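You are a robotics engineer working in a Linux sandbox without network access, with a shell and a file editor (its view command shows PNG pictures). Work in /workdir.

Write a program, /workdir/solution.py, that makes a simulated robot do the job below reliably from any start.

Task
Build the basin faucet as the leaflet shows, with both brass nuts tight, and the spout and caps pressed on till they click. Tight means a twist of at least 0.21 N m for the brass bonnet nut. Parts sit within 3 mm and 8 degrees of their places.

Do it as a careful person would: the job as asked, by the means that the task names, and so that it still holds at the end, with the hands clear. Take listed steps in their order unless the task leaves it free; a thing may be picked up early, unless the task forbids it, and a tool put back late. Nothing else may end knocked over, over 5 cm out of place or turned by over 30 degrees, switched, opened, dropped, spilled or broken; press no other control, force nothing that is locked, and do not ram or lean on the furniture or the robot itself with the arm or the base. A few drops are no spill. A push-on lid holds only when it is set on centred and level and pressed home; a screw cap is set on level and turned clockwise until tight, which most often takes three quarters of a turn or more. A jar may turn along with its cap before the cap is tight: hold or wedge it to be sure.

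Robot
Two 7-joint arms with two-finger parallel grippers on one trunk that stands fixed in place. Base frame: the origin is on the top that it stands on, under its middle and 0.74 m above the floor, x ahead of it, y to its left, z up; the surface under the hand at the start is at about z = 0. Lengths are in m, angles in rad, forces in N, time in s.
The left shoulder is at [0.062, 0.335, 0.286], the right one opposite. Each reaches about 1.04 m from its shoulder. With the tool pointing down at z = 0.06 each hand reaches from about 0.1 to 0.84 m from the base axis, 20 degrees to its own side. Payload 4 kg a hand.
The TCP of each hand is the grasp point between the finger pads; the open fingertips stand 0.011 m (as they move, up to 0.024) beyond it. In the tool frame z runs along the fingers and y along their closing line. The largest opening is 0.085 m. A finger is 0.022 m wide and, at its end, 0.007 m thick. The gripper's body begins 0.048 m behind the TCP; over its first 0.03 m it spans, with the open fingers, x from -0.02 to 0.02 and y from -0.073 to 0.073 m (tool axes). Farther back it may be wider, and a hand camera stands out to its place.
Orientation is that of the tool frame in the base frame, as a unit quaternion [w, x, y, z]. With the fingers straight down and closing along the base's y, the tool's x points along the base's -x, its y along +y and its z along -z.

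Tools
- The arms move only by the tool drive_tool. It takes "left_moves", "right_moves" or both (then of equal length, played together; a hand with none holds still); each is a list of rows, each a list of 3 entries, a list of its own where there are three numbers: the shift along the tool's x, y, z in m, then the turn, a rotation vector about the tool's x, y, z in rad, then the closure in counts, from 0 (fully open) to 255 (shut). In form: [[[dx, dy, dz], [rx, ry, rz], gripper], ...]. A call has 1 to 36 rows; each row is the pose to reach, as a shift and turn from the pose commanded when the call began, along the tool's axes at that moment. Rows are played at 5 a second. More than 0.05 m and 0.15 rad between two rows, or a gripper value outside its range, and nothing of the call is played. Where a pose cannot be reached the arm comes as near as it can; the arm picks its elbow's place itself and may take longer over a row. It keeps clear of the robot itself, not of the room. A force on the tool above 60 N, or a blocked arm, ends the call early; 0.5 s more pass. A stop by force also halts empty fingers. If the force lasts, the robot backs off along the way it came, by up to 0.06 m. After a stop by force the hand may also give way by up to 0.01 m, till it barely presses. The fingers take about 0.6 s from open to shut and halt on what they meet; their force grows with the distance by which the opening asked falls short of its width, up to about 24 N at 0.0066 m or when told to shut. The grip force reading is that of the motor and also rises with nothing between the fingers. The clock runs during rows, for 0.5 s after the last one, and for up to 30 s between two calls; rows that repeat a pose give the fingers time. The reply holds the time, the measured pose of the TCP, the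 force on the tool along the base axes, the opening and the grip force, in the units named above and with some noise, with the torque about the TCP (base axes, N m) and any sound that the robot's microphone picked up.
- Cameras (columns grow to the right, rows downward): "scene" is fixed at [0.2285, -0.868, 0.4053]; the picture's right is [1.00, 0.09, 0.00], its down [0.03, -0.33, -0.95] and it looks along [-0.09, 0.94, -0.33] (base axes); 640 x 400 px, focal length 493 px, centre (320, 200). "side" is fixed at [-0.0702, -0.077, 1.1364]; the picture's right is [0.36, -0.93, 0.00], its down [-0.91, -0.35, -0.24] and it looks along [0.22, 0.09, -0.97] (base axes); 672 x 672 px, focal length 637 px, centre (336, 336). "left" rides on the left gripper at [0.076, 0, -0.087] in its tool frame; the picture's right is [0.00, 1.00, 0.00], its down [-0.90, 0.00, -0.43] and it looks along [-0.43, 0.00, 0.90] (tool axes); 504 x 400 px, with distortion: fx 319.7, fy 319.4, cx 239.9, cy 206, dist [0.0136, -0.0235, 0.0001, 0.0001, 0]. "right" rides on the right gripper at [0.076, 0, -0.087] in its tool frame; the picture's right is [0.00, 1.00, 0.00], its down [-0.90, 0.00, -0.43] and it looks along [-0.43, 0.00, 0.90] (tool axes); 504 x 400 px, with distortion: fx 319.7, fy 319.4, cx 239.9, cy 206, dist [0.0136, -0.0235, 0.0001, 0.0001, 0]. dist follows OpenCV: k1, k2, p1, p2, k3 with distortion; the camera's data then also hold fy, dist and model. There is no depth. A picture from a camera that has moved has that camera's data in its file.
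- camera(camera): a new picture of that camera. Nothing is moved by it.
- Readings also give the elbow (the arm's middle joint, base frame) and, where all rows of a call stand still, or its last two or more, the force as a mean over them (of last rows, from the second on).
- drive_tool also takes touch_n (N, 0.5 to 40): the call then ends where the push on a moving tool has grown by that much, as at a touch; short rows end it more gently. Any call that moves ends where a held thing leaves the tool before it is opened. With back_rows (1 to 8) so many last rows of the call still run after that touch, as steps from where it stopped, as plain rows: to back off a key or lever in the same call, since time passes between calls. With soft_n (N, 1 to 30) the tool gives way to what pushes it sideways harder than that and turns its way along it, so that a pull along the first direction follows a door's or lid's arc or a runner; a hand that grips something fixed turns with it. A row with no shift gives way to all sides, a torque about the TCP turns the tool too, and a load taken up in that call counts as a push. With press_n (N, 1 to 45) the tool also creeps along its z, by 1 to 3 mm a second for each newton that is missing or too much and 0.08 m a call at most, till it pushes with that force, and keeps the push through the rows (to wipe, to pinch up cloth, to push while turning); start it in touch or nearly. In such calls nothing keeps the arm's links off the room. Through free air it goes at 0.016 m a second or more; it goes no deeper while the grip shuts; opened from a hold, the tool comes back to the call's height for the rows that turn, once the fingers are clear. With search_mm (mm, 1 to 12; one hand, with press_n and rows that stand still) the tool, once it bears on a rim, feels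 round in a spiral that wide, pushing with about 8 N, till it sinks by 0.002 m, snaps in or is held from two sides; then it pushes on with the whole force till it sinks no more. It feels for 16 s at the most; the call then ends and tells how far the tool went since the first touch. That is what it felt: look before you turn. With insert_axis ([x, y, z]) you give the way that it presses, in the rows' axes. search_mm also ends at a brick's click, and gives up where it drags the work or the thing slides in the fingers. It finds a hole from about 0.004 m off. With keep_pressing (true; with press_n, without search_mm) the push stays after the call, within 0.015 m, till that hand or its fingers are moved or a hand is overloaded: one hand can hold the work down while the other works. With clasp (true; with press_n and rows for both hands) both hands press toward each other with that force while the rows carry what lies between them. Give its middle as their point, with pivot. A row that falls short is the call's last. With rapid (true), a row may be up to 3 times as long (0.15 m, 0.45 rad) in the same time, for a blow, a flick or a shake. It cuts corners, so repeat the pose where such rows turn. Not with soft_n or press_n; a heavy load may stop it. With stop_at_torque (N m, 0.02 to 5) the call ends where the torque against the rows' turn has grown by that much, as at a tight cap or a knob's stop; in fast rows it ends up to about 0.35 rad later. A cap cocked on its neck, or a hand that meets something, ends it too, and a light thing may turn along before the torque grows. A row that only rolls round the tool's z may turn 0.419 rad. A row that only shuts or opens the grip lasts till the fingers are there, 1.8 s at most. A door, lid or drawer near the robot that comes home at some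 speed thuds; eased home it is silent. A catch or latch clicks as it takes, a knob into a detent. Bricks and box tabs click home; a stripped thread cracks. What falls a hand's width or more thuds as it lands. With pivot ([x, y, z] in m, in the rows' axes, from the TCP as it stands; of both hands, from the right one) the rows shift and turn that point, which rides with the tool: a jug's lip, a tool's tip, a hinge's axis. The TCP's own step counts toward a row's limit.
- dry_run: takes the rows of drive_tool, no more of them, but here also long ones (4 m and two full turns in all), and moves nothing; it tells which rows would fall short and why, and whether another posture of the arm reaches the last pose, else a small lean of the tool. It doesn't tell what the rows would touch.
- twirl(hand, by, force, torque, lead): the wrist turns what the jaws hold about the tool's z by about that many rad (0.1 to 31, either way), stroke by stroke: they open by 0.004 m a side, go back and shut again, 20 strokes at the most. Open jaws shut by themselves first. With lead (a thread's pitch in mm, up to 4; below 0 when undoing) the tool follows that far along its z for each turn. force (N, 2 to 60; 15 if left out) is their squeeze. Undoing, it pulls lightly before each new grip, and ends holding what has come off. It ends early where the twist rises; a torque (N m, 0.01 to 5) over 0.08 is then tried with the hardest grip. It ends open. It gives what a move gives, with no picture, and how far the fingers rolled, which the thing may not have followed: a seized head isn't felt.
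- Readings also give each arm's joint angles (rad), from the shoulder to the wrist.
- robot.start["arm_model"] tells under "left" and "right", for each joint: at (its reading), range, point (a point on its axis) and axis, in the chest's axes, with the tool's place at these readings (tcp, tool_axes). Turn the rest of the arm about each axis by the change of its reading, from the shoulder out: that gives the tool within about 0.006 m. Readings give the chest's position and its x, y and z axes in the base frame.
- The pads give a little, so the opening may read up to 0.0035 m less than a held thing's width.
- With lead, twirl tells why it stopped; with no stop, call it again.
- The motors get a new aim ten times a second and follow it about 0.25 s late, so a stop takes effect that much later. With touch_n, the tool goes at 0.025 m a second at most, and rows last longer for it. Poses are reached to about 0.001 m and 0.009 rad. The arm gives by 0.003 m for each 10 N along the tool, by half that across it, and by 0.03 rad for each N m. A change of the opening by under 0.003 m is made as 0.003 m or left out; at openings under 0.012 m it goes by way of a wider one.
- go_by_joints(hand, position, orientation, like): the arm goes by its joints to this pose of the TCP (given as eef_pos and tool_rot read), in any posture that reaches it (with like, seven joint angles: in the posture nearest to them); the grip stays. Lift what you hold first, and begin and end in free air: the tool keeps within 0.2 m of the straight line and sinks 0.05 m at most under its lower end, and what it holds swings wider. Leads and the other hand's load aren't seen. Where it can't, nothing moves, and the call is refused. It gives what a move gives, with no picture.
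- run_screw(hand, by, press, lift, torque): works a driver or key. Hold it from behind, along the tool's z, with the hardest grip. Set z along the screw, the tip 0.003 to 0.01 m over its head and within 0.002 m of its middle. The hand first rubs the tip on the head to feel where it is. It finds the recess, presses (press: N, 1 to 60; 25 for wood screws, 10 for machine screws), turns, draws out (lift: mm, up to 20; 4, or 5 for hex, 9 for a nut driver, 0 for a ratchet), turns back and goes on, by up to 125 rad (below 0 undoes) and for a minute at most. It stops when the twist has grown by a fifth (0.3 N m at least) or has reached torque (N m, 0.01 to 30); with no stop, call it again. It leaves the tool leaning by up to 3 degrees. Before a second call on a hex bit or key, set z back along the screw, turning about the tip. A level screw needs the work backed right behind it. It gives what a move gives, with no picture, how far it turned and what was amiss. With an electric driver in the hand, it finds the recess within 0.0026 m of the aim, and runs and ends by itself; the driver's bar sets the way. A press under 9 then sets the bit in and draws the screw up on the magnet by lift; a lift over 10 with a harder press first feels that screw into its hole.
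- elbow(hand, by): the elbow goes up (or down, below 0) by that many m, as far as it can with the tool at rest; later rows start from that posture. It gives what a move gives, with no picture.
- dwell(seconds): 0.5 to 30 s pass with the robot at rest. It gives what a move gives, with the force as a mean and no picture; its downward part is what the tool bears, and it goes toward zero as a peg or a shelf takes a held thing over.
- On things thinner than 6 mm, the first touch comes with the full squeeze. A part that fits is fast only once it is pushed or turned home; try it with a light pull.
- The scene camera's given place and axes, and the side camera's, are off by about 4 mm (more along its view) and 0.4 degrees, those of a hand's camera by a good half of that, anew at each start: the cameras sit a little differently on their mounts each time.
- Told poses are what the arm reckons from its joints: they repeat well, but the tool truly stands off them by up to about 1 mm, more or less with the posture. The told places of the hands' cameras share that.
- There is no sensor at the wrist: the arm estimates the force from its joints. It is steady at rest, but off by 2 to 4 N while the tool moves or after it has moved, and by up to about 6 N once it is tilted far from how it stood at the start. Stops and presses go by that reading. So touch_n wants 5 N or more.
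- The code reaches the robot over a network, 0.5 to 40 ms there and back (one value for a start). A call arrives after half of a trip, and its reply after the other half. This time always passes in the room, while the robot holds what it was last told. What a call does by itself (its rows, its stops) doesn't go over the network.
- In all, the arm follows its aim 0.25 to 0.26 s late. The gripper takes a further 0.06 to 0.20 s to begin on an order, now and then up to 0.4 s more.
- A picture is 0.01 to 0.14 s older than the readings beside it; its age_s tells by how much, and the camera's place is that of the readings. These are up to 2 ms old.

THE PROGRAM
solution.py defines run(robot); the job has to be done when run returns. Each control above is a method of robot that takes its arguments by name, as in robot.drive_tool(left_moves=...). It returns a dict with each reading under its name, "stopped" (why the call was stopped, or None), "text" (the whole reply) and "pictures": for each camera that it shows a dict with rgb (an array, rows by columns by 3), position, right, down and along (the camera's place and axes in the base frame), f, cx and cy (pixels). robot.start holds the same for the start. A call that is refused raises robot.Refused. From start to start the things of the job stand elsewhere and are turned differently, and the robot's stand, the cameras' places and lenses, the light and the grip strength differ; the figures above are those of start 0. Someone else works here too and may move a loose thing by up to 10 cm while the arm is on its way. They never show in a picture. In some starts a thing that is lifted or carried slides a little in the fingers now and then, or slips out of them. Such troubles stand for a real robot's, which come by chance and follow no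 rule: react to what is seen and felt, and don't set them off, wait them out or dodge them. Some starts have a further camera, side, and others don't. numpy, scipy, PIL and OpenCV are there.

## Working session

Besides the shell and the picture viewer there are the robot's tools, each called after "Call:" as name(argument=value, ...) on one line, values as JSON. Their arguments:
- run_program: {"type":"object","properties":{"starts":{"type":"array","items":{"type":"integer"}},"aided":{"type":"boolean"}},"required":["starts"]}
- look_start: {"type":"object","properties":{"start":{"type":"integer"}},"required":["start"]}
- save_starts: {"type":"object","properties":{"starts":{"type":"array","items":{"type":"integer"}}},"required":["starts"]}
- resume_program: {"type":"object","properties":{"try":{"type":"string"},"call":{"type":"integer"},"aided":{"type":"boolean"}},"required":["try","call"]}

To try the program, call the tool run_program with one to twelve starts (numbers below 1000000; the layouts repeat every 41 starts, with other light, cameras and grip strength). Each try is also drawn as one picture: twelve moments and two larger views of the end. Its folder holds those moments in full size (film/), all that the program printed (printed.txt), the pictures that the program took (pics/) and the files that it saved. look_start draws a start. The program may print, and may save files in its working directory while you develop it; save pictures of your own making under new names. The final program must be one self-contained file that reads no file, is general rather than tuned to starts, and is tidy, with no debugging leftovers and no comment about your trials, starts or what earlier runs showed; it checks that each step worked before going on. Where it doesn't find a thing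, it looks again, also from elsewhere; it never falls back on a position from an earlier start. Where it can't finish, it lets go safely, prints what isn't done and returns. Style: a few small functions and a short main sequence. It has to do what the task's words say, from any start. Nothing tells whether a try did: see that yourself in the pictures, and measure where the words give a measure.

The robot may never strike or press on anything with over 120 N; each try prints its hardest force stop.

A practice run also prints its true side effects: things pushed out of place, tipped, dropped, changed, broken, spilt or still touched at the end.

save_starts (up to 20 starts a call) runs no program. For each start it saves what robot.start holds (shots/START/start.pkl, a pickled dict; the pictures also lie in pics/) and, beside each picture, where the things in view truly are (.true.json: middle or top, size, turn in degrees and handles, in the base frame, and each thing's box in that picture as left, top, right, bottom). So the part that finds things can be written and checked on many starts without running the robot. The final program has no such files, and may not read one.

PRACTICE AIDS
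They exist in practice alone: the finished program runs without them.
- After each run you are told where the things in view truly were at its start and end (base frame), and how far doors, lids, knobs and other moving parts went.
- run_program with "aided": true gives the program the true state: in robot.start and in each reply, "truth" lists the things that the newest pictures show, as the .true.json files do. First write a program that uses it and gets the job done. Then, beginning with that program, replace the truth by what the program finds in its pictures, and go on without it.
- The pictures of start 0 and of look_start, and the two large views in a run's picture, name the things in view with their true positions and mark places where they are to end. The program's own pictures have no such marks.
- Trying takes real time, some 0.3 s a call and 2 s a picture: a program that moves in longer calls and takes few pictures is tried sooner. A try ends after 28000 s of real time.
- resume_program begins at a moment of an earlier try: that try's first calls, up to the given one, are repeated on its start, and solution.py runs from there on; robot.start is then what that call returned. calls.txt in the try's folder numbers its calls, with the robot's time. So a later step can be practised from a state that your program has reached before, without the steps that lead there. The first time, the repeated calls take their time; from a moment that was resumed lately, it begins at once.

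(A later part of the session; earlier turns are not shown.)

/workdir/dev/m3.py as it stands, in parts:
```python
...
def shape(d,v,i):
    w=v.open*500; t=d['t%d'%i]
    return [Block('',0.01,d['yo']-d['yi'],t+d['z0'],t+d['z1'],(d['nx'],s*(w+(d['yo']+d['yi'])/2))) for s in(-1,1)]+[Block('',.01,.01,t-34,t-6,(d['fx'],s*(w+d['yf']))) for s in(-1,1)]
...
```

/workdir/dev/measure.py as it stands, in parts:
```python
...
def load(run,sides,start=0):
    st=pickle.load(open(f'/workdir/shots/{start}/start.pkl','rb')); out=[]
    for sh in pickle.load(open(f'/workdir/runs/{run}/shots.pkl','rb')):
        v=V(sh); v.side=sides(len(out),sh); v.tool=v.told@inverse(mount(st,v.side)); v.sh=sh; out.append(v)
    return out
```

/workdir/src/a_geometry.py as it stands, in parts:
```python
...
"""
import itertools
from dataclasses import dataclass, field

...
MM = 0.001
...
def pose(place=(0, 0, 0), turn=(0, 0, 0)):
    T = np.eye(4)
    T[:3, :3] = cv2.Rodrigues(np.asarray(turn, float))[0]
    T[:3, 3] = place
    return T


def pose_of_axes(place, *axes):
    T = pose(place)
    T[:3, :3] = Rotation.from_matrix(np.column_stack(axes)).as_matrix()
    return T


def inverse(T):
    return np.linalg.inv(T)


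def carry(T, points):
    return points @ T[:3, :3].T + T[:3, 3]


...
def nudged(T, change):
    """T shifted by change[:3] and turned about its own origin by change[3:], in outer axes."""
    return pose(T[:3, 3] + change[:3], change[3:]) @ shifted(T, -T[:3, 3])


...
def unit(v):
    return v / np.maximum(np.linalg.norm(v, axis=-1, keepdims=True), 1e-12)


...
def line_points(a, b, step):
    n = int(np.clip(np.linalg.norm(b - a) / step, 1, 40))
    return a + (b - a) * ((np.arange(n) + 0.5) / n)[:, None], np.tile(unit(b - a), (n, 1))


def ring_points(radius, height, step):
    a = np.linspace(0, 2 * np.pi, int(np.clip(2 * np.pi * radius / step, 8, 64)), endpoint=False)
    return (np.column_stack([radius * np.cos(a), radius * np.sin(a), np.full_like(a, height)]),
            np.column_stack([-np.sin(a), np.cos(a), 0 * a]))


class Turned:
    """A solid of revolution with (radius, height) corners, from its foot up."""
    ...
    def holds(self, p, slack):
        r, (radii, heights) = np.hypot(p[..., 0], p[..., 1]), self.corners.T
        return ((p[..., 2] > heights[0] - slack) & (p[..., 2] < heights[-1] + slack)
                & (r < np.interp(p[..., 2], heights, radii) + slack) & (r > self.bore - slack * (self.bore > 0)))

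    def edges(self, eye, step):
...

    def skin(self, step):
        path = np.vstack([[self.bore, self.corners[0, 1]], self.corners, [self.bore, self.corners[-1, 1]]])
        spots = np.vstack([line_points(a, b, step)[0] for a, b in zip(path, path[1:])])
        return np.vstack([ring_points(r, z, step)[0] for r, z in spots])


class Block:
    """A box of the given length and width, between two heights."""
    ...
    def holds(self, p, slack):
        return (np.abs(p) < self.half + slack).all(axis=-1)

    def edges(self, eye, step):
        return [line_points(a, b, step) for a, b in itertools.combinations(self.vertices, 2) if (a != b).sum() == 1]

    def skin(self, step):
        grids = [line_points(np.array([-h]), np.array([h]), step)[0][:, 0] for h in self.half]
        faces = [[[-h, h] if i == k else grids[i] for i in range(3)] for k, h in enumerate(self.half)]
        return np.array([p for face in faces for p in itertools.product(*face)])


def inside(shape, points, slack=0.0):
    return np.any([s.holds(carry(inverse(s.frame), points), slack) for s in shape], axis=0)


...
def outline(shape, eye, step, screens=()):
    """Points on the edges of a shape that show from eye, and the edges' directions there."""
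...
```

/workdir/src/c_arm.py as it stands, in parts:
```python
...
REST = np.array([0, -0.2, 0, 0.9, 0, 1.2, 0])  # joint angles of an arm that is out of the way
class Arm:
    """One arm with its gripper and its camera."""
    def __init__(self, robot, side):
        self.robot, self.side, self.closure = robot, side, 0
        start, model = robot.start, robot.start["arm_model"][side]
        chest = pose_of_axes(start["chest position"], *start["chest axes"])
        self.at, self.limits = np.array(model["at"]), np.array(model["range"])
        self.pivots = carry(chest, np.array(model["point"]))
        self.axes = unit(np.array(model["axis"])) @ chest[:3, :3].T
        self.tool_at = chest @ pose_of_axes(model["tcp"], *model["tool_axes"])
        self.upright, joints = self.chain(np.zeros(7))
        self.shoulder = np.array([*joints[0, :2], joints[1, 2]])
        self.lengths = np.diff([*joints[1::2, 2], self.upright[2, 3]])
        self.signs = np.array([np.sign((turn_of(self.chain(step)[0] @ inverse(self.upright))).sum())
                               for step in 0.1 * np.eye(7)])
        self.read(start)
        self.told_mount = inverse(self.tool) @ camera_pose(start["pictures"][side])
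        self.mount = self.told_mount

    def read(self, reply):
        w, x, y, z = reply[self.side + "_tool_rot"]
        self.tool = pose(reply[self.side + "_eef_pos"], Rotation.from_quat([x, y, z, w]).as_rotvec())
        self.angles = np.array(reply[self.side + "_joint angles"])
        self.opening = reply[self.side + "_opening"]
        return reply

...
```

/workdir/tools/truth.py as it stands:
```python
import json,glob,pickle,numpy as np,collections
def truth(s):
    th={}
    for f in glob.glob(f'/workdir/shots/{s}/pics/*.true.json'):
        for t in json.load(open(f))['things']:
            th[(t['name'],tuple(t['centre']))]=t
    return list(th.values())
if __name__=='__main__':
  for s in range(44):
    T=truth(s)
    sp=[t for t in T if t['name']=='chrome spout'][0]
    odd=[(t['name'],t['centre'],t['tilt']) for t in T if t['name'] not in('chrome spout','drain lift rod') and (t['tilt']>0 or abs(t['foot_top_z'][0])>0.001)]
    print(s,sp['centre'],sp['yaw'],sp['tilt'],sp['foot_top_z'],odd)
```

View /workdir/out/a.png

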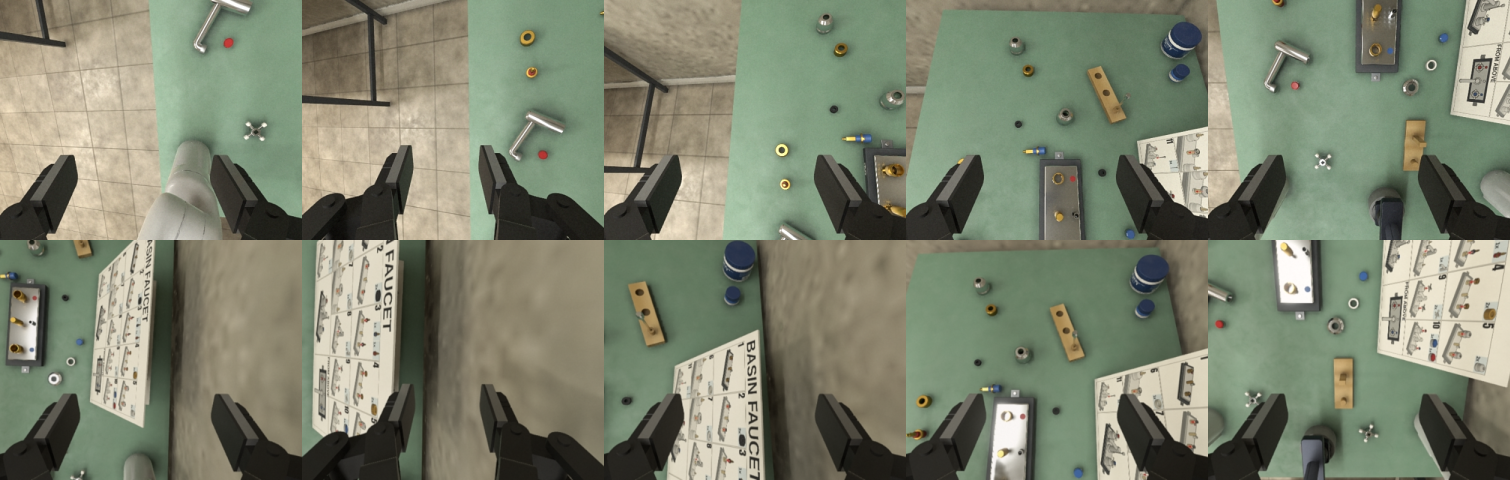

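```bash
cd /workdir && cat > dev/o1.py <<'EOF'
import sys,pickle,glob; sys.path[:0]=['/workdir/src','/workdir/tools']
from a_geometry import *
np.set_printoptions(precision=3,suppress=True,linewidth=200)
out=[]
for s in (44,47,48,49,54,55,57,60,65,68,72,76):
    D=pickle.load(open(f'runs/016_start{s}/shots.pkl','rb'))['shots']
    xs,ys=np.meshgrid(np.arange(1.2,-0.3,-0.005),np.arange(0.9,-0.9,-0.005),indexing='ij'); P=np.stack([xs,ys,0*xs],-1)
    best=np.full(xs.shape,9.); im=np.zeros(xs.shape+(3,),np.uint8); med={}
    for x in D:
        p=x['pic']; C=pose_of_axes(p['position'],p['right'],p['down'],p['along']); c=carry(inverse(C),P); uv=(c[...,:2]/c[...,2:]*p['f']+[p['cx'],p['cy']]).astype(np.float32)
        ok=(uv[...,0]>0)&(uv[...,0]<503)&(uv[...,1]>0)&(uv[...,1]<399)&(c[...,2]>0)&((uv[...,1]<240)|((x['opening']>.08)&(abs(uv[...,0]-240)<100)))
        w=cv2.remap(p['rgb'],uv[...,0],uv[...,1],1); d=np.linalg.norm(P-C[:3,3],axis=-1); m=ok&(d<best); best[m]=d[m]; im[m]=w[m]
        f=p['rgb'].reshape(-1,3).astype(float)+1; g=f[(f[:,1]>1.1*f[:,0])&(f[:,1]>1.1*f[:,2])&(f[:,1]>50)]
        if len(g)>5000: med.setdefault(x['side'],[]).append([*np.median(np.log(g[:,[0,2]]/g[:,[1]]),0),np.median(g[:,1])])
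    print(s,D[0]['pic']['dist'],*[(np.median(v,0),np.ptp(v,0)) for v in med.values()])
    for v in np.arange(-0.8,1.21,0.2): 
        im[int((1.2-v)/.005)%300,::4]=255; im[::4,int((0.9-v)/.005)%360]=255
    out.append(im[:,:,::-1])
cv2.imwrite('out/a.png',np.vstack([np.hstack(out[k:k+4]) for k in(0,4,8)]))
EOF
python dev/o1.py
```

```text
44 [ 0.014 -0.024  0.     0.     0.   ] (array([ -0.111,  -0.282, 136.   ]), array([ 0.013,  0.017, 19.   ])) (array([ -0.107,  -0.278, 121.   ]), array([ 0.007,  0.013, 21.   ]))
47 [ 0.014 -0.024  0.     0.     0.   ] (array([ -0.151,  -0.192, 150.   ]), array([ 0.01 ,  0.031, 53.   ])) (array([ -0.156,  -0.192, 137.   ]), array([ 0.016,  0.033, 56.   ]))
48 [ 0.014 -0.024  0.     0.     0.   ] (array([ -0.145,  -0.232, 155.   ]), array([ 0.008,  0.022, 30.   ])) (array([ -0.143,  -0.246, 147.   ]), array([ 0.013,  0.02 , 21.   ]))
49 [ 0.014 -0.024  0.     0.     0.   ] (array([ -0.166,  -0.211, 165.   ]), array([ 0.021,  0.043, 62.   ])) (array([ -0.136,  -0.223, 153.   ]), array([ 0.008,  0.017, 34.   ]))
54 [ 0.014 -0.024  0.     0.     0.   ] (array([ -0.18 ,  -0.176, 159.   ]), array([ 0.022,  0.028, 23.   ])) (array([ -0.137,  -0.221, 134.   ]), array([ 0.023,  0.03 , 43.   ]))
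55 [ 0.014 -0.024  0.     0.     0.   ] (array([ -0.177,  -0.185, 152.   ]), array([ 0.016,  0.023, 21.   ])) (array([ -0.171,  -0.214, 131.   ]), array([ 0.02,  0.03, 45.  ]))
57 [ 0.014 -0.024  0.     0.     0.   ] (array([ -0.12 ,  -0.223, 189.   ]), array([ 0.01 ,  0.035, 71.   ])) (array([ -0.125,  -0.186, 164.   ]), array([ 0.009,  0.027, 30.   ]))
60 [ 0.014 -0.024  0.     0.     0.   ] (array([ -0.134,  -0.196, 157.   ]), array([ 0.01 ,  0.035, 42.   ])) (array([ -0.12 ,  -0.192, 169.   ]), array([ 0.006,  0.015, 25.   ]))
65 [ 0.014 -0.024  0.     0.     0.   ] (array([ -0.184,  -0.242, 147.   ]), array([ 0.013,  0.031, 35.   ])) (array([ -0.18 ,  -0.203, 150.   ]), array([ 0.018,  0.02 , 17.   ]))
68 [ 0.014 -0.024  0.     0.     0.   ] (array([ -0.162,  -0.124, 159.   ]), array([ 0.016,  0.015, 25.   ])) (array([ -0.139,  -0.155, 155.   ]), array([ 0.023,  0.032, 52.   ]))
72 [ 0.014 -0.024  0.     0.     0.   ] (array([ -0.164,  -0.165, 156.   ]), array([ 0.022,  0.038, 56.   ])) (array([ -0.139,  -0.154, 180.   ]), array([ 0.007,  0.009, 20.   ]))
76 [ 0.014 -0.024  0.     0.     0.   ] (array([ -0.114,  -0.219, 142.   ]), array([ 0.013,  0.018, 22.   ])) (array([ -0.134,  -0.192, 153.   ]), array([ 0.019,  0.037, 40.   ]))
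```

View /workdir/out/a.png

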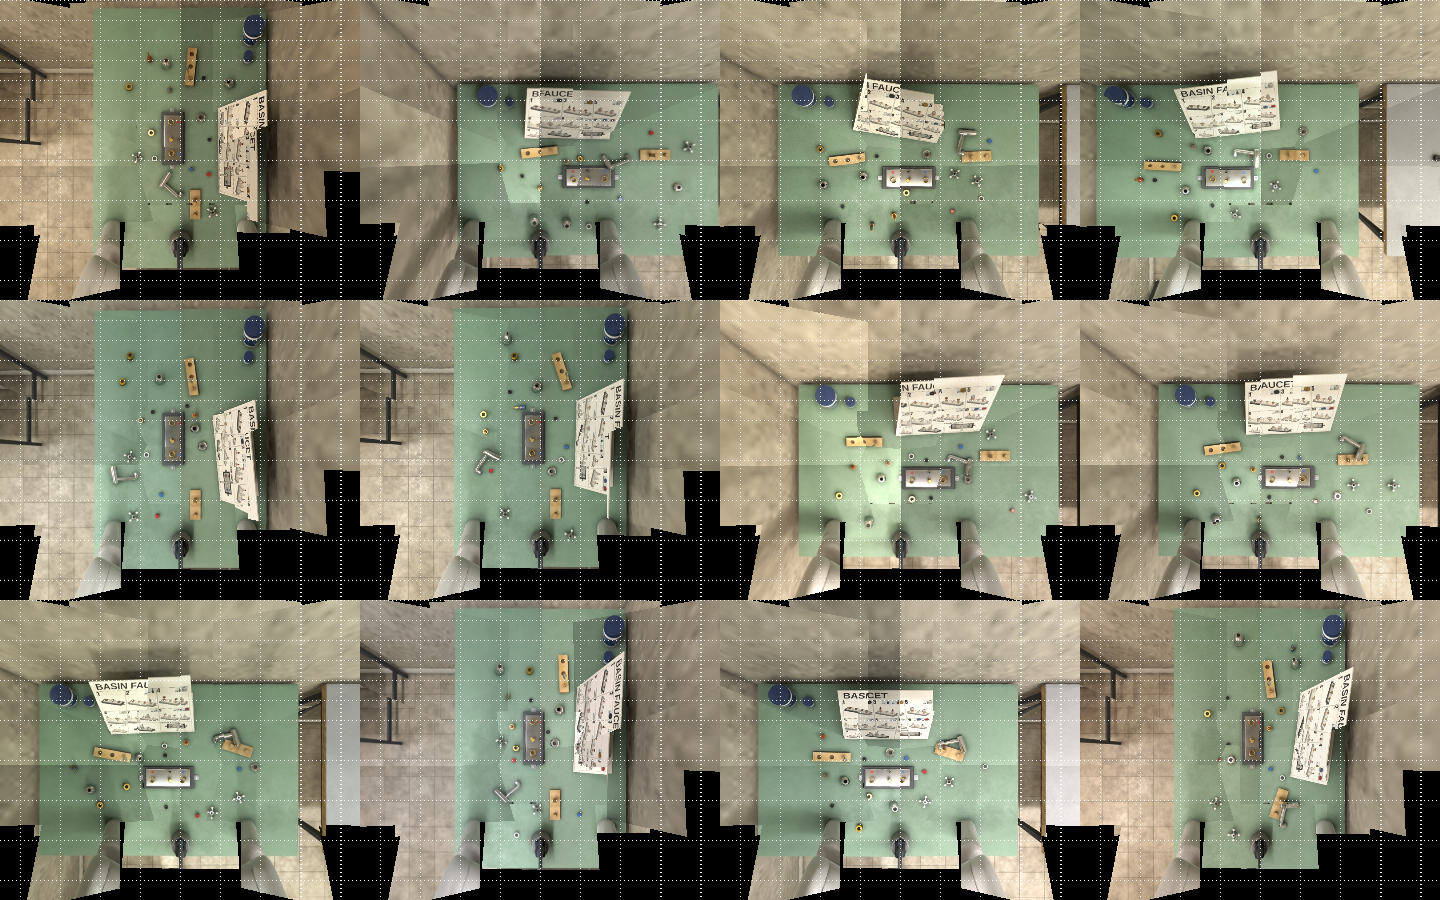

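```bash
cd /workdir
cat > src/b_things.py <<'EOF'


# ---------------------------------------------------------------- the things

FULL_OPENING = 0.0852
VALVE_Y = {"red": -80, "blue": 80}  # the body's x points to the front, where the spout will
BODY = [Block("slate", 106.4, 259.5, 0, 17.5, (-8.4, 0)), Block("plate", 80.2, 222.3, 17.5, 30, (-8.8, 0)),
        Turned("brass", [(8.35, 30), (8.35, 67.3), (7.5, 69)]),
        Turned("chrome", [(5.5, 30), (5.5, 52.7)], 3.65, (-38.5, 0, 0)),
        *(Turned("brass", [(12.45, 30), (12.45, 56)], 10.7, (0, y, 0)) for y in VALVE_Y.values()),
        *(Turned(paint, [(7, 30), (7, 30.3)], 0, (-37, y, 0)) for paint, y in VALVE_Y.items())]
SIDEWAYS = [(0, np.pi / 2, 0), (0, -np.pi / 2, 0), (np.pi / 2, 0, 0), (-np.pi / 2, 0, 0)]
SHAPES = {
    "seat": [Turned("black", [(9.5, 0), (9.5, 8)], 3.7)],
    **{paint + " cartridge": [Turned(paint, [(9.6, 0), (9.6, 18)]), Turned("brass", [(12.3, 18), (12.3, 21.5)]),
                              Turned(paint, [(7.8, 21.5), (7.8, 32)]), Block("brass", 7.9, 7.9, 32, 54),
                              Turned("brass", [(2.9, 54), (2.9, 62)])] for paint in VALVE_Y},
    "nut": [Turned("brass", [(16.45, 0), (16.45, 16.4), (15, 18)], 8.4)],
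    "cover": [Turned("chrome", [(22.8, 0), (22.8, 9.1), (20.9, 12.3), (20.9, 33.3), (13.85, 42)], 8.75)],
    "bushing": [Turned("white", [(13, 0), (13, 10)], 9)],
    "collar": [Turned("chrome", [(22, 0), (22, 9), (16.1, 14)], 9.1)],
    "spout": [Turned("chrome", [(15, 0), (14.1, 80), (10.6, 83.7)]),
              Turned("chrome", [(8.45, 13), (8.45, 100)], 0, (0, 0, 72.6), (0, 1.6, 0)),
              Turned("chrome", [(11.3, 48.7), (11.3, 59.7)], 0, (103.1, 0, 0))],
    "handle": [Turned("chrome", [(9.9, 0), (9.9, 20)], 5),
               *(Turned("chrome", [(3.1, 9.9), (3.1, 20)], 0, (0, 0, 12), turn) for turn in SIDEWAYS),
               *(Turned("white", [(3.6, 20), (5.2, 22), (5.2, 27.5), (3.6, 29.5)], 0, (0, 0, 12), turn)
                 for turn in SIDEWAYS)],
    **{paint + " cap": [Turned("chrome", [(10.45, 0), (10.45, 9.8)]), Turned(paint, [(10.45, 9.8), (8.6, 13)])]
       for paint in VALVE_Y},
    "rod": [Turned("chrome", [(2.45, 0), (2.45, 96.4)]),
            Turned("chrome", [(4, 96.4), (7.05, 99.6), (7.05, 110.7), (4.85, 113)])]}


def fingertip(opening):
    """How far the fingertips stand beyond the TCP."""
    return np.interp(opening / MM, [11.2, 25.2, 45.2, 65.2, 85.2], [24.45, 24.05, 21.95, 17.8, 11]) * MM


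def fingers(opening):
    w, tip = opening / MM / 2, fingertip(opening) / MM
    return [block for s in (-1, 1) for block in (
        Block("", 22, 7, tip - 37.5, tip, (0, s * (w + 3.5))),
        Block("", 18, 7, tip - 45, tip - 7, (0, s * (w + 10.5))),
        Block("", 39, 26, tip - 70, tip - 38, (0, s * (w + 14))),
        Block("", 40, 50 + w / 2, -85, tip - 60, (0, s * (25 + w / 4))))]
EOF
cat > src/d_vision.py <<'EOF'


# ---------------------------------------------------------------- pictures

def camera_pose(picture):
    return pose_of_axes(picture["position"], picture["right"], picture["down"], picture["along"])


class View:
    """A picture from a hand's camera, with its paints and edges."""

    def __init__(self, picture, tool, arm):
        self.arm, self.tool, self.opening = arm, tool, arm.opening
        self.lens = np.array([[picture["f"], 0, picture["cx"]],
                              [0, picture.get("fy", picture["f"]), picture["cy"]], [0, 0, 1]])
        size = picture["rgb"].shape[1::-1]
        maps = cv2.initUndistortRectifyMap(self.lens, np.array(picture.get("dist", [0] * 5), float), None,
                                           self.lens, size, cv2.CV_32FC1)
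        self.rgb = cv2.remap(picture["rgb"], *maps, cv2.INTER_CUBIC, borderMode=cv2.BORDER_REPLICATE)

    @property
    def camera(self):
        return self.tool @ self.arm.mount

    def pixels(self, points):
        p = carry(inverse(self.camera), points) @ self.lens.T
        return p[..., :2] / np.maximum(p[..., 2:], 1e-3)
EOF
cat > dev/data.py <<'EOF'
import sys,pickle,glob,types,time,os
sys.path[:0]=['/workdir/tools']
_src=''.join(open(f).read() for f in sorted(glob.glob('/workdir/src/*.py')))
open('/workdir/out/whole.py','w').write(_src); sys.path.insert(0,'/workdir/out')
from whole import *
import whole
from truth import truth
np.set_printoptions(precision=3,suppress=True,linewidth=220)
NAMES={'rubber seat':'seat','red valve cartridge':'red cartridge','blue valve cartridge':'blue cartridge','brass bonnet nut':'nut','chrome valve cover':'cover','nylon bushing':'bushing','chrome spout collar':'collar','chrome spout':'spout','cross handle':'handle','red index cap':'red cap','blue index cap':'blue cap','drain lift rod':'rod'}
STARTS=(44,47,48,49,54,55,57,60,65,68,72,76)
class Bot:
    def __init__(s,start): s.start=start
def survey_data(s,run='016'):
    D=pickle.load(open(f'/workdir/runs/{run}_start{s}/shots.pkl','rb')); st=dict(D['start']); st['pictures']={}
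    for x in D['shots']:
        T=pose(st[x['side']+'_eef_pos'],Rotation.from_quat(np.roll(st[x['side']+'_tool_rot'],-1)).as_rotvec())@x['mount']
        st['pictures'][x['side']]=dict(position=T[:3,3],right=T[:3,0],down=T[:3,1],along=T[:3,2])
    arms={k:Arm(Bot(st),k) for k in('left','right')}; views=[]
    for x in D['shots']:
        a=arms[x['side']]; a.opening=x['opening']; views.append(View(x['pic'],x['tool'],a))
    return arms,views
def true_parts(s):
    return [(NAMES[t['name']],pose([*t['centre'][:2],t['foot_top_z'][0]],(0,0,np.radians(t['yaw']))),t) for t in truth(s%41)]
def crop(v,P,half,k,marks=()):
    c=v.pixels(P); M=np.array([[k,0,half*k-c[0]*k],[0,k,half*k-c[1]*k]]); im=cv2.warpAffine(v.rgb[:,:,::-1],M,(int(2*half*k),)*2,flags=cv2.INTER_CUBIC)
    for sh,T in marks:
        for u in (v.pixels(carry(T,outline(sh,(inverse(T)@v.camera)[:3,3],0.0015)[0]))@M[:,:2].T+M[:,2]+.5).astype(int):
            if 0<=u[0]<im.shape[1] and 0<=u[1]<im.shape[0]: im[u[1],u[0]]=(255,0,255)
    return im
def sheet(ims,n,name='a'):
    ims=list(ims)+[0*ims[0]]*(-len(ims)%n); cv2.imwrite(f'/workdir/out/{name}.png',np.vstack([np.hstack(ims[k:k+n]) for k in range(0,len(ims),n)]))
EOF
cat > dev/o2.py <<'EOF'
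from data import *
ims=[]
for s in (47,48,49,57,65,76):
    arms,views=survey_data(s)
    row=[]
    for name in ('seat','red cartridge','blue cartridge','nut','cover','bushing','collar','handle','red cap','blue cap','rod','spout'):
        n,T,t=[p for p in true_parts(s) if p[0]==name][0]; P=np.array(t['centre'])
        ok=[v for v in views if v.opening>.08 and 20<v.pixels(P)[0]<484 and 20<v.pixels(P)[1]<230]
        v=min(ok or views,key=lambda v:np.linalg.norm(v.camera[:3,3]-P))
        row.append(crop(v,P,*((60,1) if name=='spout' else (40,1.5) if name=='rod' else (20,3))))
    ims+=row
sheet(ims,12)
EOF
cd dev && python o2.py
```

```text
(no output)
```

View /workdir/out/a.png

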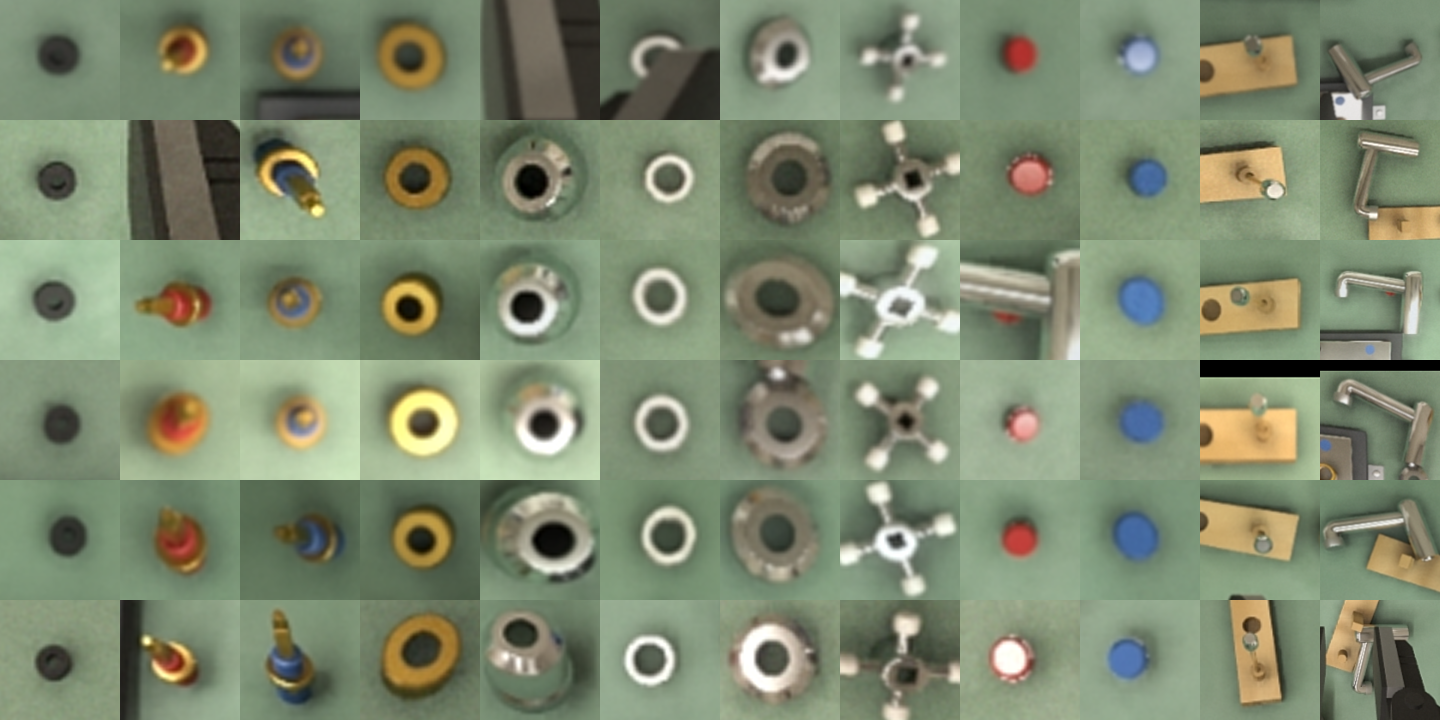

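```bash
cd /workdir && python - <<'EOF'
s=open('src/a_geometry.py').read()
s=s.replace('''    def skin(self, step):
        path = np.vstack([[self.bore, self.corners[0, 1]], self.corners, [self.bore, self.corners[-1, 1]]])
        spots = np.vstack([line_points(a, b, step)[0] for a, b in zip(path, path[1:])])
        return np.vstack([ring_points(r, z, step)[0] for r, z in spots])
''','''    def skin(self, step):
        path = np.vstack([[self.bore, self.corners[0, 1]], self.corners, [self.bore, self.corners[-1, 1]]])
        for a, b in zip(path, path[1:]):
            for (r, z), (dr, dz) in zip(*line_points(a, b, step)):
                points, ways = ring_points(r, z, step)
                yield points, np.cross(ways, Z) * dz - Z * dr
''')
s=s.replace('''        faces = [[[-h, h] if i == k else grids[i] for i in range(3)] for k, h in enumerate(self.half)]
        return np.array([p for face in faces for p in itertools.product(*face)])
''','''        for k, sign in itertools.product(range(3), (-1, 1)):
            face = np.meshgrid(*grids[:k], sign * self.half[k], *grids[k + 1:])
            yield np.stack(face, axis=-1).reshape(-1, 3), np.tile(sign * np.eye(3)[k], (face[0].size, 1))
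''')
i=s.index('def inside(')
s=s[:i]+'''def placed(shape, T):
    solids = [copy.copy(s) for s in shape]
    for s in solids:
        s.frame = T @ s.frame
    return solids


def inside(shape, points, slack=0.0):
    return np.any([s.holds(carry(inverse(s.frame), points), slack) for s in shape], axis=0)


def in_sight(shape, points, eye):
    along = np.geomspace(0.7 * MM, 0.12, 26)[:, None, None]
    return ~inside(shape, points + along * unit(eye - points), -0.15 * MM).any(axis=0)


def edges_of(shape, eye, step):
    """Points on the edges of a shape as seen from eye, and the edges' directions there."""
    lines = [(carry(s.frame, points), ways @ s.frame[:3, :3].T)
             for s in shape for points, ways in s.edges(carry(inverse(s.frame), eye), step)]
    return map(np.vstack, zip(*lines))


def skin_of(shape, step):
    """Points all over a shape, with their normals and paints."""
    patches = [(carry(s.frame, points), normals @ s.frame[:3, :3].T, [s.paint] * len(points))
               for s in shape for points, normals in s.skin(step)]
    return map(np.concatenate, zip(*patches))
'''
s=s.replace("import itertools\n","import copy\nimport itertools\n")
open('src/a_geometry.py','w').write(s)
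s=open('dev/data.py').read()
s=s.replace("for u in (v.pixels(carry(T,outline(sh,(inverse(T)@v.camera)[:3,3],0.0015)[0]))","eye=(inverse(T)@v.camera)[:3,3]; P,_=edges_of(sh,eye,0.0015); P=P[in_sight(sh,P,eye)]\n        for u in (v.pixels(carry(T,P))")
open('dev/data.py','w').write(s)
EOF
cat > dev/o3.py <<'EOF'
from data import *
# colour statistics: warp-free sampling after a small pixel shift that best matches edges
def feats(v):
    rgb=cv2.GaussianBlur(v.rgb.astype(np.float32),(0,0),0.7); L=np.log(rgb+10); f=np.dstack([L[...,0]-L[...,1],L[...,2]-L[...,1],L.mean(2)])
    g=(f[...,0]<-.05)&(f[...,1]<-.05)&(L[...,1]>4.2)
    return f-np.median(f[g],0) if g.sum()>3000 else None
S={}
def add(k,f,uv): 
    uv=np.rint(uv).astype(int); uv=uv[(uv[:,0]>0)&(uv[:,0]<503)&(uv[:,1]>0)&(uv[:,1]<240)]; S.setdefault(k,[]).append(f[uv[:,1],uv[:,0]])
for s in STARTS:
    arms,views=survey_data(s)
    for v in views:
        f=feats(v)
        if f is None or v.opening<.08: continue
        fg=np.minimum(np.hypot(f[...,0],f[...,1])/.2,1)
        for n,T,t in true_parts(s):
            if t['tilt']>0: continue
            c=v.pixels(np.array(t['centre']))
            if not(30<c[0]<474 and 30<c[1]<215): continue
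            sh=placed(SHAPES[n],T); eye=v.camera[:3,3]; P,N,paint=skin_of(sh,.002); ok=in_sight(sh,P,eye)&((N*unit(eye-P)).sum(1)>.4)
            uv=v.pixels(P[ok]); paint=paint[ok]
            d=max(itertools.product(range(-4,5),repeat=2),key=lambda d:fg[tuple(np.rint(uv+d).astype(int).clip(0,399+np.array([104,0])).T[::-1])].mean()-.002*np.hypot(*d))
            up=(unit(P-eye)-2*N*(N*unit(P-eye)).sum(1,keepdims=True))[ok,2]>0.1
            for p in set(paint): add(p+' '+n.split()[-1] if p!='chrome' else 'chrome',f,uv[(paint==p)&(up|(p!='chrome'))]+d)
            add('table',f,v.pixels(carry(T,ring_points(t['size'][0]/2+.012,0,.003)[0]))+d) if t['size'][2]<.03 else 0
im=np.full((700,900,3),255,np.uint8)
for (k,x),col in zip(sorted(S.items()),[(0,0,0),(255,0,0),(255,150,0),(0,200,255),(0,130,200),(130,130,130),(0,0,255),(200,0,255),(0,160,0),(200,200,0),(150,0,150)]):
    x=np.vstack(x); print(k.ljust(16),len(x),*[np.percentile(x[:,i],[5,25,50,75,95]).round(2) for i in range(3)],col)
    for p in x[np.random.choice(len(x),2500)]: cv2.circle(im,(int(300+p[0]*350),int(330-p[1]*300)),1,col,-1)
for t in np.arange(-1,1.6,.5): im[::3,int(300+t*350)%900]=0; im[int(330-t*300)%700,::3]=0
cv2.imwrite('../out/a.png',im)
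EOF
cd dev && python o3.py
```

```text
black seat       1593 [0.02 0.07 0.12 0.15 0.17] [0.01 0.04 0.08 0.11 0.13] [-1.16 -0.96 -0.84 -0.7  -0.26] (0, 0, 0)
blue cap         1747 [-0.24 -0.22 -0.19 -0.13 -0.03] [0.26 0.41 0.52 0.55 0.58] [-0.4  -0.29 -0.23 -0.18 -0.03] (255, 0, 0)
blue cartridge   751 [-0.17 -0.09 -0.02  0.11  0.24] [-0.1   0.16  0.32  0.43  0.51] [-0.84 -0.67 -0.54 -0.37 -0.16] (255, 150, 0)
brass cartridge  2697 [0.11 0.21 0.28 0.34 0.58] [-0.58 -0.4  -0.27 -0.16  0.11] [-0.75 -0.59 -0.42 -0.24  0.04] (0, 200, 255)
brass nut        7400 [0.13 0.21 0.32 0.36 0.4 ] [-0.68 -0.56 -0.49 -0.35 -0.11] [-0.9  -0.52 -0.28 -0.12  0.31] (0, 130, 200)
chrome           12705 [0.06 0.13 0.16 0.19 0.21] [-0.01  0.03  0.06  0.09  0.16] [-0.46 -0.2  -0.05  0.12  0.42] (130, 130, 130)
red cap          1211 [0.15 0.32 0.67 1.09 1.24] [0.01 0.05 0.09 0.12 0.15] [-0.53 -0.43 -0.31 -0.01  0.36] (0, 0, 255)
red cartridge    634 [0.32 0.54 0.75 0.94 1.11] [-0.5  -0.35 -0.19 -0.06  0.02] [-1.06 -0.83 -0.68 -0.5  -0.28] (200, 0, 255)
table            9963 [-0.02 -0.01 -0.    0.01  0.03] [-0.03 -0.01  0.    0.01  0.02] [-0.2  -0.09 -0.03  0.02  0.11] (0, 160, 0)
white bushing    1465 [0.09 0.11 0.13 0.15 0.17] [0.06 0.09 0.11 0.12 0.15] [-0.05  0.23  0.31  0.4   0.47] (200, 200, 0)
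white handle     2244 [0.08 0.11 0.13 0.15 0.16] [0.05 0.08 0.1  0.12 0.15] [-0.    0.22  0.33  0.41  0.52] (150, 0, 150)
```

View /workdir/out/a.png

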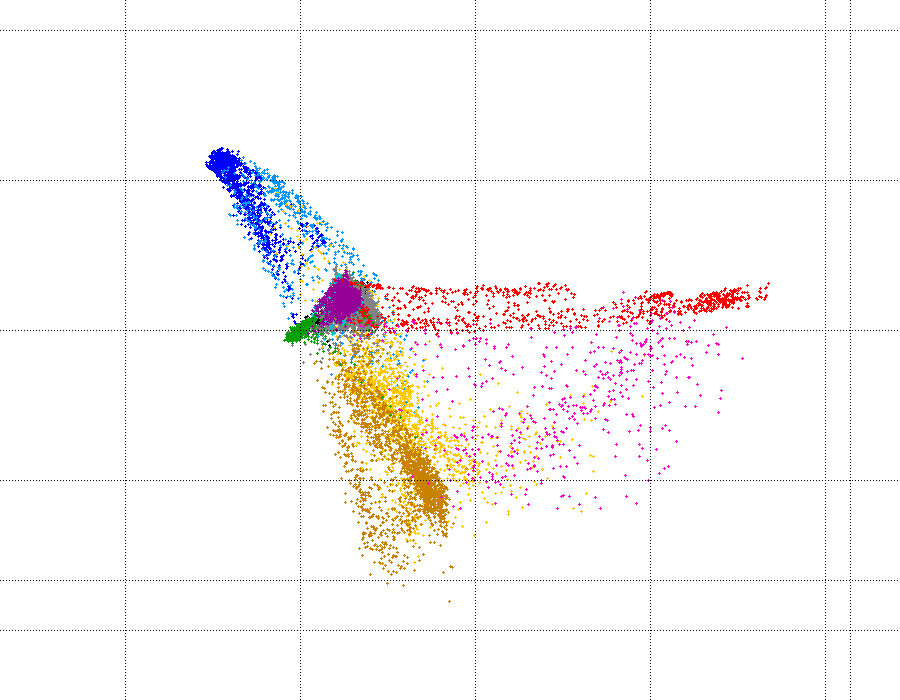

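```bash
cd /workdir && cat > src/d_vision.py <<'EOF'


# ---------------------------------------------------------------- pictures

PAINTS = ["table", "chrome", "mirror", "black", "white", "red", "blue", "brass", "around"]


def camera_pose(picture):
    return pose_of_axes(picture["position"], picture["right"], picture["down"], picture["along"])


def ramp(value, zero, one):
    return np.clip((value - zero) / (one - zero), 0, 1)


def tints(rgb):
    """Redness, blueness and lightness of each pixel."""
    r, g, b = cv2.split(np.log(cv2.GaussianBlur(rgb.astype(np.float32), (0, 0), 0.7) + 10))
    return np.dstack([r - g, b - g, (r + g + b) / 3])


def paint_shares(tint):
    """How well each pixel fits each of PAINTS, from its tints measured against the table's."""
    red, blue, light = cv2.split(tint)
    table = ramp(np.hypot(red, blue), 0.1, 0.055) * ramp(light, -1.1, -0.8)
    grey = ramp(red, 0.05, 0.09) * ramp(red, 0.33, 0.25) * ramp(abs(blue - 0.07), 0.22, 0.13)
    reddish = ramp(red + 0.7 * np.minimum(blue, 0), 0.25, 0.4)
    brass = ramp(blue, -0.08, -0.22) * (1 - reddish)
    black = ramp(light, -0.4, -0.7) * ramp(np.hypot(red - 0.1, blue - 0.05), 0.3, 0.2)
    return np.dstack([table, grey, np.maximum(grey, table), black, grey * ramp(light, 0, 0.2), reddish,
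                      ramp(blue - red, 0.08, 0.25), brass, np.maximum(table, brass / 2)])


def edge_field(rgb):
    """The cosine and sine of twice the direction of the edge at each pixel, by its strength."""
    image = cv2.GaussianBlur(rgb.astype(np.float32), (0, 0), 0.7)
    dx, dy = (cv2.Sobel(image, -1, *order, scale=1 / 8) for order in ((1, 0), (0, 1)))
    field = np.dstack([(dx * dx - dy * dy).sum(axis=2), (2 * dx * dy).sum(axis=2)])
    energy = (dx * dx + dy * dy).sum(axis=2, keepdims=True)
    return field / (energy + 0.6 * cv2.GaussianBlur(energy, (0, 0), 2.5)[..., None] + 20)


class View:
    """A picture from a hand's camera, with its paints and edges."""

    def __init__(self, picture, tool, arm):
        self.arm, self.tool, self.opening = arm, tool, arm.opening
        self.lens = np.array([[picture["f"], 0, picture["cx"]],
                              [0, picture.get("fy", picture["f"]), picture["cy"]], [0, 0, 1]])
        self.size = picture["rgb"].shape[1::-1]
        maps = cv2.initUndistortRectifyMap(self.lens, np.array(picture.get("dist", [0] * 5), float), None,
                                           self.lens, self.size, cv2.CV_32FC1)
        self.rgb = cv2.remap(picture["rgb"], *maps, cv2.INTER_CUBIC, borderMode=cv2.BORDER_REPLICATE)
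        tint = tints(self.rgb)
        green = (tint[..., :2] < -0.05).all(axis=2) & (tint[..., 2] > 4)
        if green.mean() > 0.04:
            arm.table_tint = np.median(tint[green], axis=0)
        self.paints = (paint_shares(tint - arm.table_tint) * 255).astype(np.uint8)
        self.edges = edge_field(self.rgb).astype(np.float16)
        self.clear = ~self.silhouette(placed(fingers(self.opening), tool), 5)
        self.clear[[0, 1, -2, -1]] = self.clear[:, [0, 1, -2, -1]] = False

    @property
    def camera(self):
        return self.tool @ self.arm.mount

    def pixels(self, points):
        p = carry(inverse(self.camera), points) @ self.lens.T
        return p[..., :2] / np.maximum(p[..., 2:], 1e-3)

    def cells(self, points):
        """Rows and columns of the points in the picture, or of its nearest border."""
        pixels = np.rint(np.clip(self.pixels(points), 0, np.subtract(self.size, 1))).astype(int)
        return pixels[..., 1], pixels[..., 0]

    def silhouette(self, shape, grow):
        mask = np.zeros(self.size[::-1], np.uint8)
        for solid in shape:
            pixels = self.pixels(next(edges_of([solid], self.camera[:3, 3], 2 * MM)))
            cv2.fillConvexPoly(mask, cv2.convexHull(np.rint(pixels.clip(-4000, 4000)).astype(np.int32)), 1)
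        return cv2.dilate(mask, np.ones((2 * grow + 1,) * 2, np.uint8)) > 0

    def edge_gaps(self, pixels, normals, reach):
        """How far the likeliest edge lies from each pixel along its normal, and its worth."""
        steps = np.arange(-reach - 1, reach + 1.1, 0.25)
        line = (pixels[:, None] + steps[:, None] * normals[:, None]).astype(np.float32)
        image = cv2.GaussianBlur(self.rgb.astype(np.float32), (0, 0), 0.6)
        profile = cv2.remap(image, line, None, cv2.INTER_CUBIC, borderMode=cv2.BORDER_REPLICATE)
        slope = np.linalg.norm(profile[:, 4:] - profile[:, :-4], axis=2)
        before, at, after, steps = slope[:, :-2], slope[:, 1:-1], slope[:, 2:], steps[3:-3]
        liking = np.sqrt(at) * np.exp(-(steps / reach) ** 2) * (at >= before) * (at >= after)
        best = np.arange(len(pixels)), liking.argmax(axis=1)
        gaps = steps[best[1]] + 0.125 * ((before - after) / np.minimum(before - 2 * at + after, -1e-6))[best]
        return gaps, (liking[best] > 0) * at[best] ** 2 / (at[best] ** 2 + 100)


# ---------------------------------------------------------------- matching models to pictures

class Sight:
    """What should show of a shape in one view: edges, paints, and the table around it."""

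    def __init__(self, view, shape, screens=(), held=False):
        self.view, eye = view, view.camera[:3, 3]
        pixel = np.linalg.norm(shape[0].frame[:3, 3] - eye) / view.lens[0, 0]
        self.screens = [*shape, *screens, *(placed(fingers(view.opening), view.tool) if held else [])]
        self.held = held
        points, ways = edges_of(shape, eye, max(1.5 * pixel, 1.2 * MM))
        seen = self.showing(points)
        self.rim, ways = points[seen], ways[seen]
        self.normals = unit(view.pixels(self.rim + 1e-4 * ways) - view.pixels(self.rim)) @ [[0, 1], [-1, 0]]
        step = max(1.5 * pixel, 2 * MM, np.ptp(points, axis=0).max() / 30)
        skin, normals, paints = skin_of(shape, step)
        facing = (normals * unit(eye - skin)).sum(axis=1)
        seen = facing > 0.15
        self.share = view.clear[view.cells(skin[seen])].mean()
        seen[seen] = self.showing(skin[seen])
        mirrors_table = (2 * facing * normals[:, 2] - unit(eye - skin)[:, 2] < 0.1) & (paints == "chrome")
        self.skin, self.weights = skin[seen], (facing * np.where(mirrors_table, 0.2, 1))[seen]
        self.paints = [PAINTS.index(paint) for paint in np.where(mirrors_table, "mirror", paints)[seen]]
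        out = unit(np.cross(ways, eye - self.rim)) * (2 * MM + 2 * pixel)
        around = np.vstack([self.rim[::2] + out[::2], self.rim[::2] - out[::2]])
        self.around = around[(view.clear & ~view.silhouette(shape, 1))[view.cells(around)]]

    def showing(self, points):
        rows, columns = self.view.cells(points)
        seen = (rows < self.view.size[1] - 2) if self.held else self.view.clear[rows, columns]
        seen[seen] = in_sight(self.screens, points[seen], self.view.camera[:3, 3])
        return seen

    def rate(self, moves):
        """How well edges, paints and surroundings fit after each of the moves (poses)."""
        def cells(points):
            return self.view.cells(points @ moves[:, :3, :3].transpose(0, 2, 1) + moves[:, None, :3, 3])
        nx, ny = self.normals.T
        edges = self.view.edges[cells(self.rim)] * np.column_stack([nx * nx - ny * ny, 2 * nx * ny])
        paints = self.view.paints[(*cells(self.skin), self.paints)] @ self.weights / 255
        around = self.view.paints[(*cells(self.around), PAINTS.index("around"))].sum(axis=1) / 255
        return np.column_stack([edges.sum(axis=(1, 2)) / (len(self.rim) + 1), paints / (self.weights.sum() + 0.5),
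                                around / (len(self.around) + 0.5)])


def refine(sights, T, slack, reaches=(4, 3, 2, 1.5, 1.5)):
    """The pose near T at which the edges fit best. The rows of slack are its likely errors."""
    amounts = np.zeros(len(slack))
    for reach in reaches:
        weight, pull = np.eye(len(slack)), -amounts
        now, *tries = (nudged(T, (amounts + d) @ slack) @ inverse(T) for d in [0, *np.eye(len(slack)) / 100])
        for sight in (s for s in sights if len(s.rim)):
            pixels = sight.view.pixels(carry(now, sight.rim))
            gaps, worth = sight.view.edge_gaps(pixels, sight.normals, reach)
            slopes = np.array([((sight.view.pixels(carry(move, sight.rim)) - pixels) * sight.normals).sum(axis=1)
                               for move in tries]) * 100
            worth = worth / (1 + (gaps / (0.35 * reach)) ** 2) ** 2
            weight, pull = weight + slopes * worth @ slopes.T, pull + slopes * worth @ gaps
        amounts = amounts + np.linalg.solve(weight, pull)
    return nudged(T, amounts @ slack)


def play(shift, turn, axes=np.eye(4)):
    """Likely errors of a pose along (mm) and about (degrees) three axes, for refine."""
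    return np.diag([*np.multiply(shift, MM), *np.radians(turn)]) @ np.kron(np.eye(2), axes[:3, :3].T)
EOF
python - <<'EOF'
s=open('/workdir/src/c_arm.py').read()
s=s.replace("        self.mount = self.told_mount\n","        self.mount, self.table_tint = self.told_mount, np.array([-0.14, -0.19, 4.9], np.float32)\n")
open('/workdir/src/c_arm.py','w').write(s)
s=open('/workdir/src/b_things.py').read()
s=s.replace('Block("slate"','Block("black"').replace('Block("plate"','Block("chrome"')
open('/workdir/src/b_things.py','w').write(s)
EOF
cat > dev/o4.py <<'EOF'
from data import *
t=time.time(); arms,views=survey_data(76); print(time.time()-t)
COL=np.array([[0,110,0],[160,160,160],[0,0,0],[-120,-120,-120],[95,95,95],[0,0,255],[255,60,0],[0,190,255],[0,0,0]])
ims=[]
for v in (views[4],views[6],views[2]):
    im=np.clip(v.paints/255@COL,0,255).astype(np.uint8); r=v.rgb[:,:,::-1].copy(); r[~v.clear]=r[~v.clear]//2+np.array([100,0,100],np.uint8); ims+=[r,im]
sheet(ims[::2]+ims[1::2],3)
for n,T,t in true_parts(76):
    if t['tilt']>0: continue
    v=min(views,key=lambda v:np.linalg.norm(v.pixels(T[:3,3])-[240,130])); t0=time.time(); s=Sight(v,placed(SHAPES[n],T)); t1=time.time()
    M=np.array([pose([x,y,0]) for x in np.arange(-8,9,2)*MM for y in np.arange(-8,9,2)*MM]); t2=time.time(); r=s.rate(M); i=r.sum(1).argmax()
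    print(n,r[i],M[i,:2,3],len(s.rim),len(s.skin),len(s.around),round(t1-t0,4),round(time.time()-t2,4))
EOF
cd dev && python o4.py
```

```text
1.0835530757904053
seat [0.563 0.864 0.976] [-0.002  0.004] 54 54 20 0.0038 0.0014
red cartridge [0.406 0.702 0.911] [0.002 0.008] 116 113 29 0.0112 0.0023
cover [0.381 0.976 0.991] [0.    0.006] 192 318 53 0.0059 0.0043
handle [0.149 0.891 0.984] [-0.006  0.004] 218 155 47 0.0176 0.0034
seat [0.552 0.853 0.977] [0.    0.002] 56 53 21 0.0031 0.0013
blue cartridge [0.386 0.641 0.984] [0.    0.006] 129 137 38 0.0107 0.0024
cover [0.386 0.987 0.989] [0.002 0.004] 178 257 47 0.0057 0.0036
handle [0.245 0.892 0.991] [-0.002  0.006] 223 195 57 0.0191 0.0036
bushing [0.754 0.981 0.983] [0.    0.006] 94 28 29 0.0029 0.0015
collar [0.404 0.988 0.989] [0.    0.004] 164 207 44 0.0045 0.003
nut [0.672 0.926 0.971] [0.    0.002] 142 99 50 0.0036 0.0023
red cap [0.442 0.202 0.988] [0.    0.004] 93 75 42 0.0044 0.0018
nut [0.573 0.983 0.984] [0.002 0.008] 101 94 30 0.0031 0.0019
blue cap [0.634 0.976 0.976] [0.    0.008] 96 61 46 0.0045 0.0017
```

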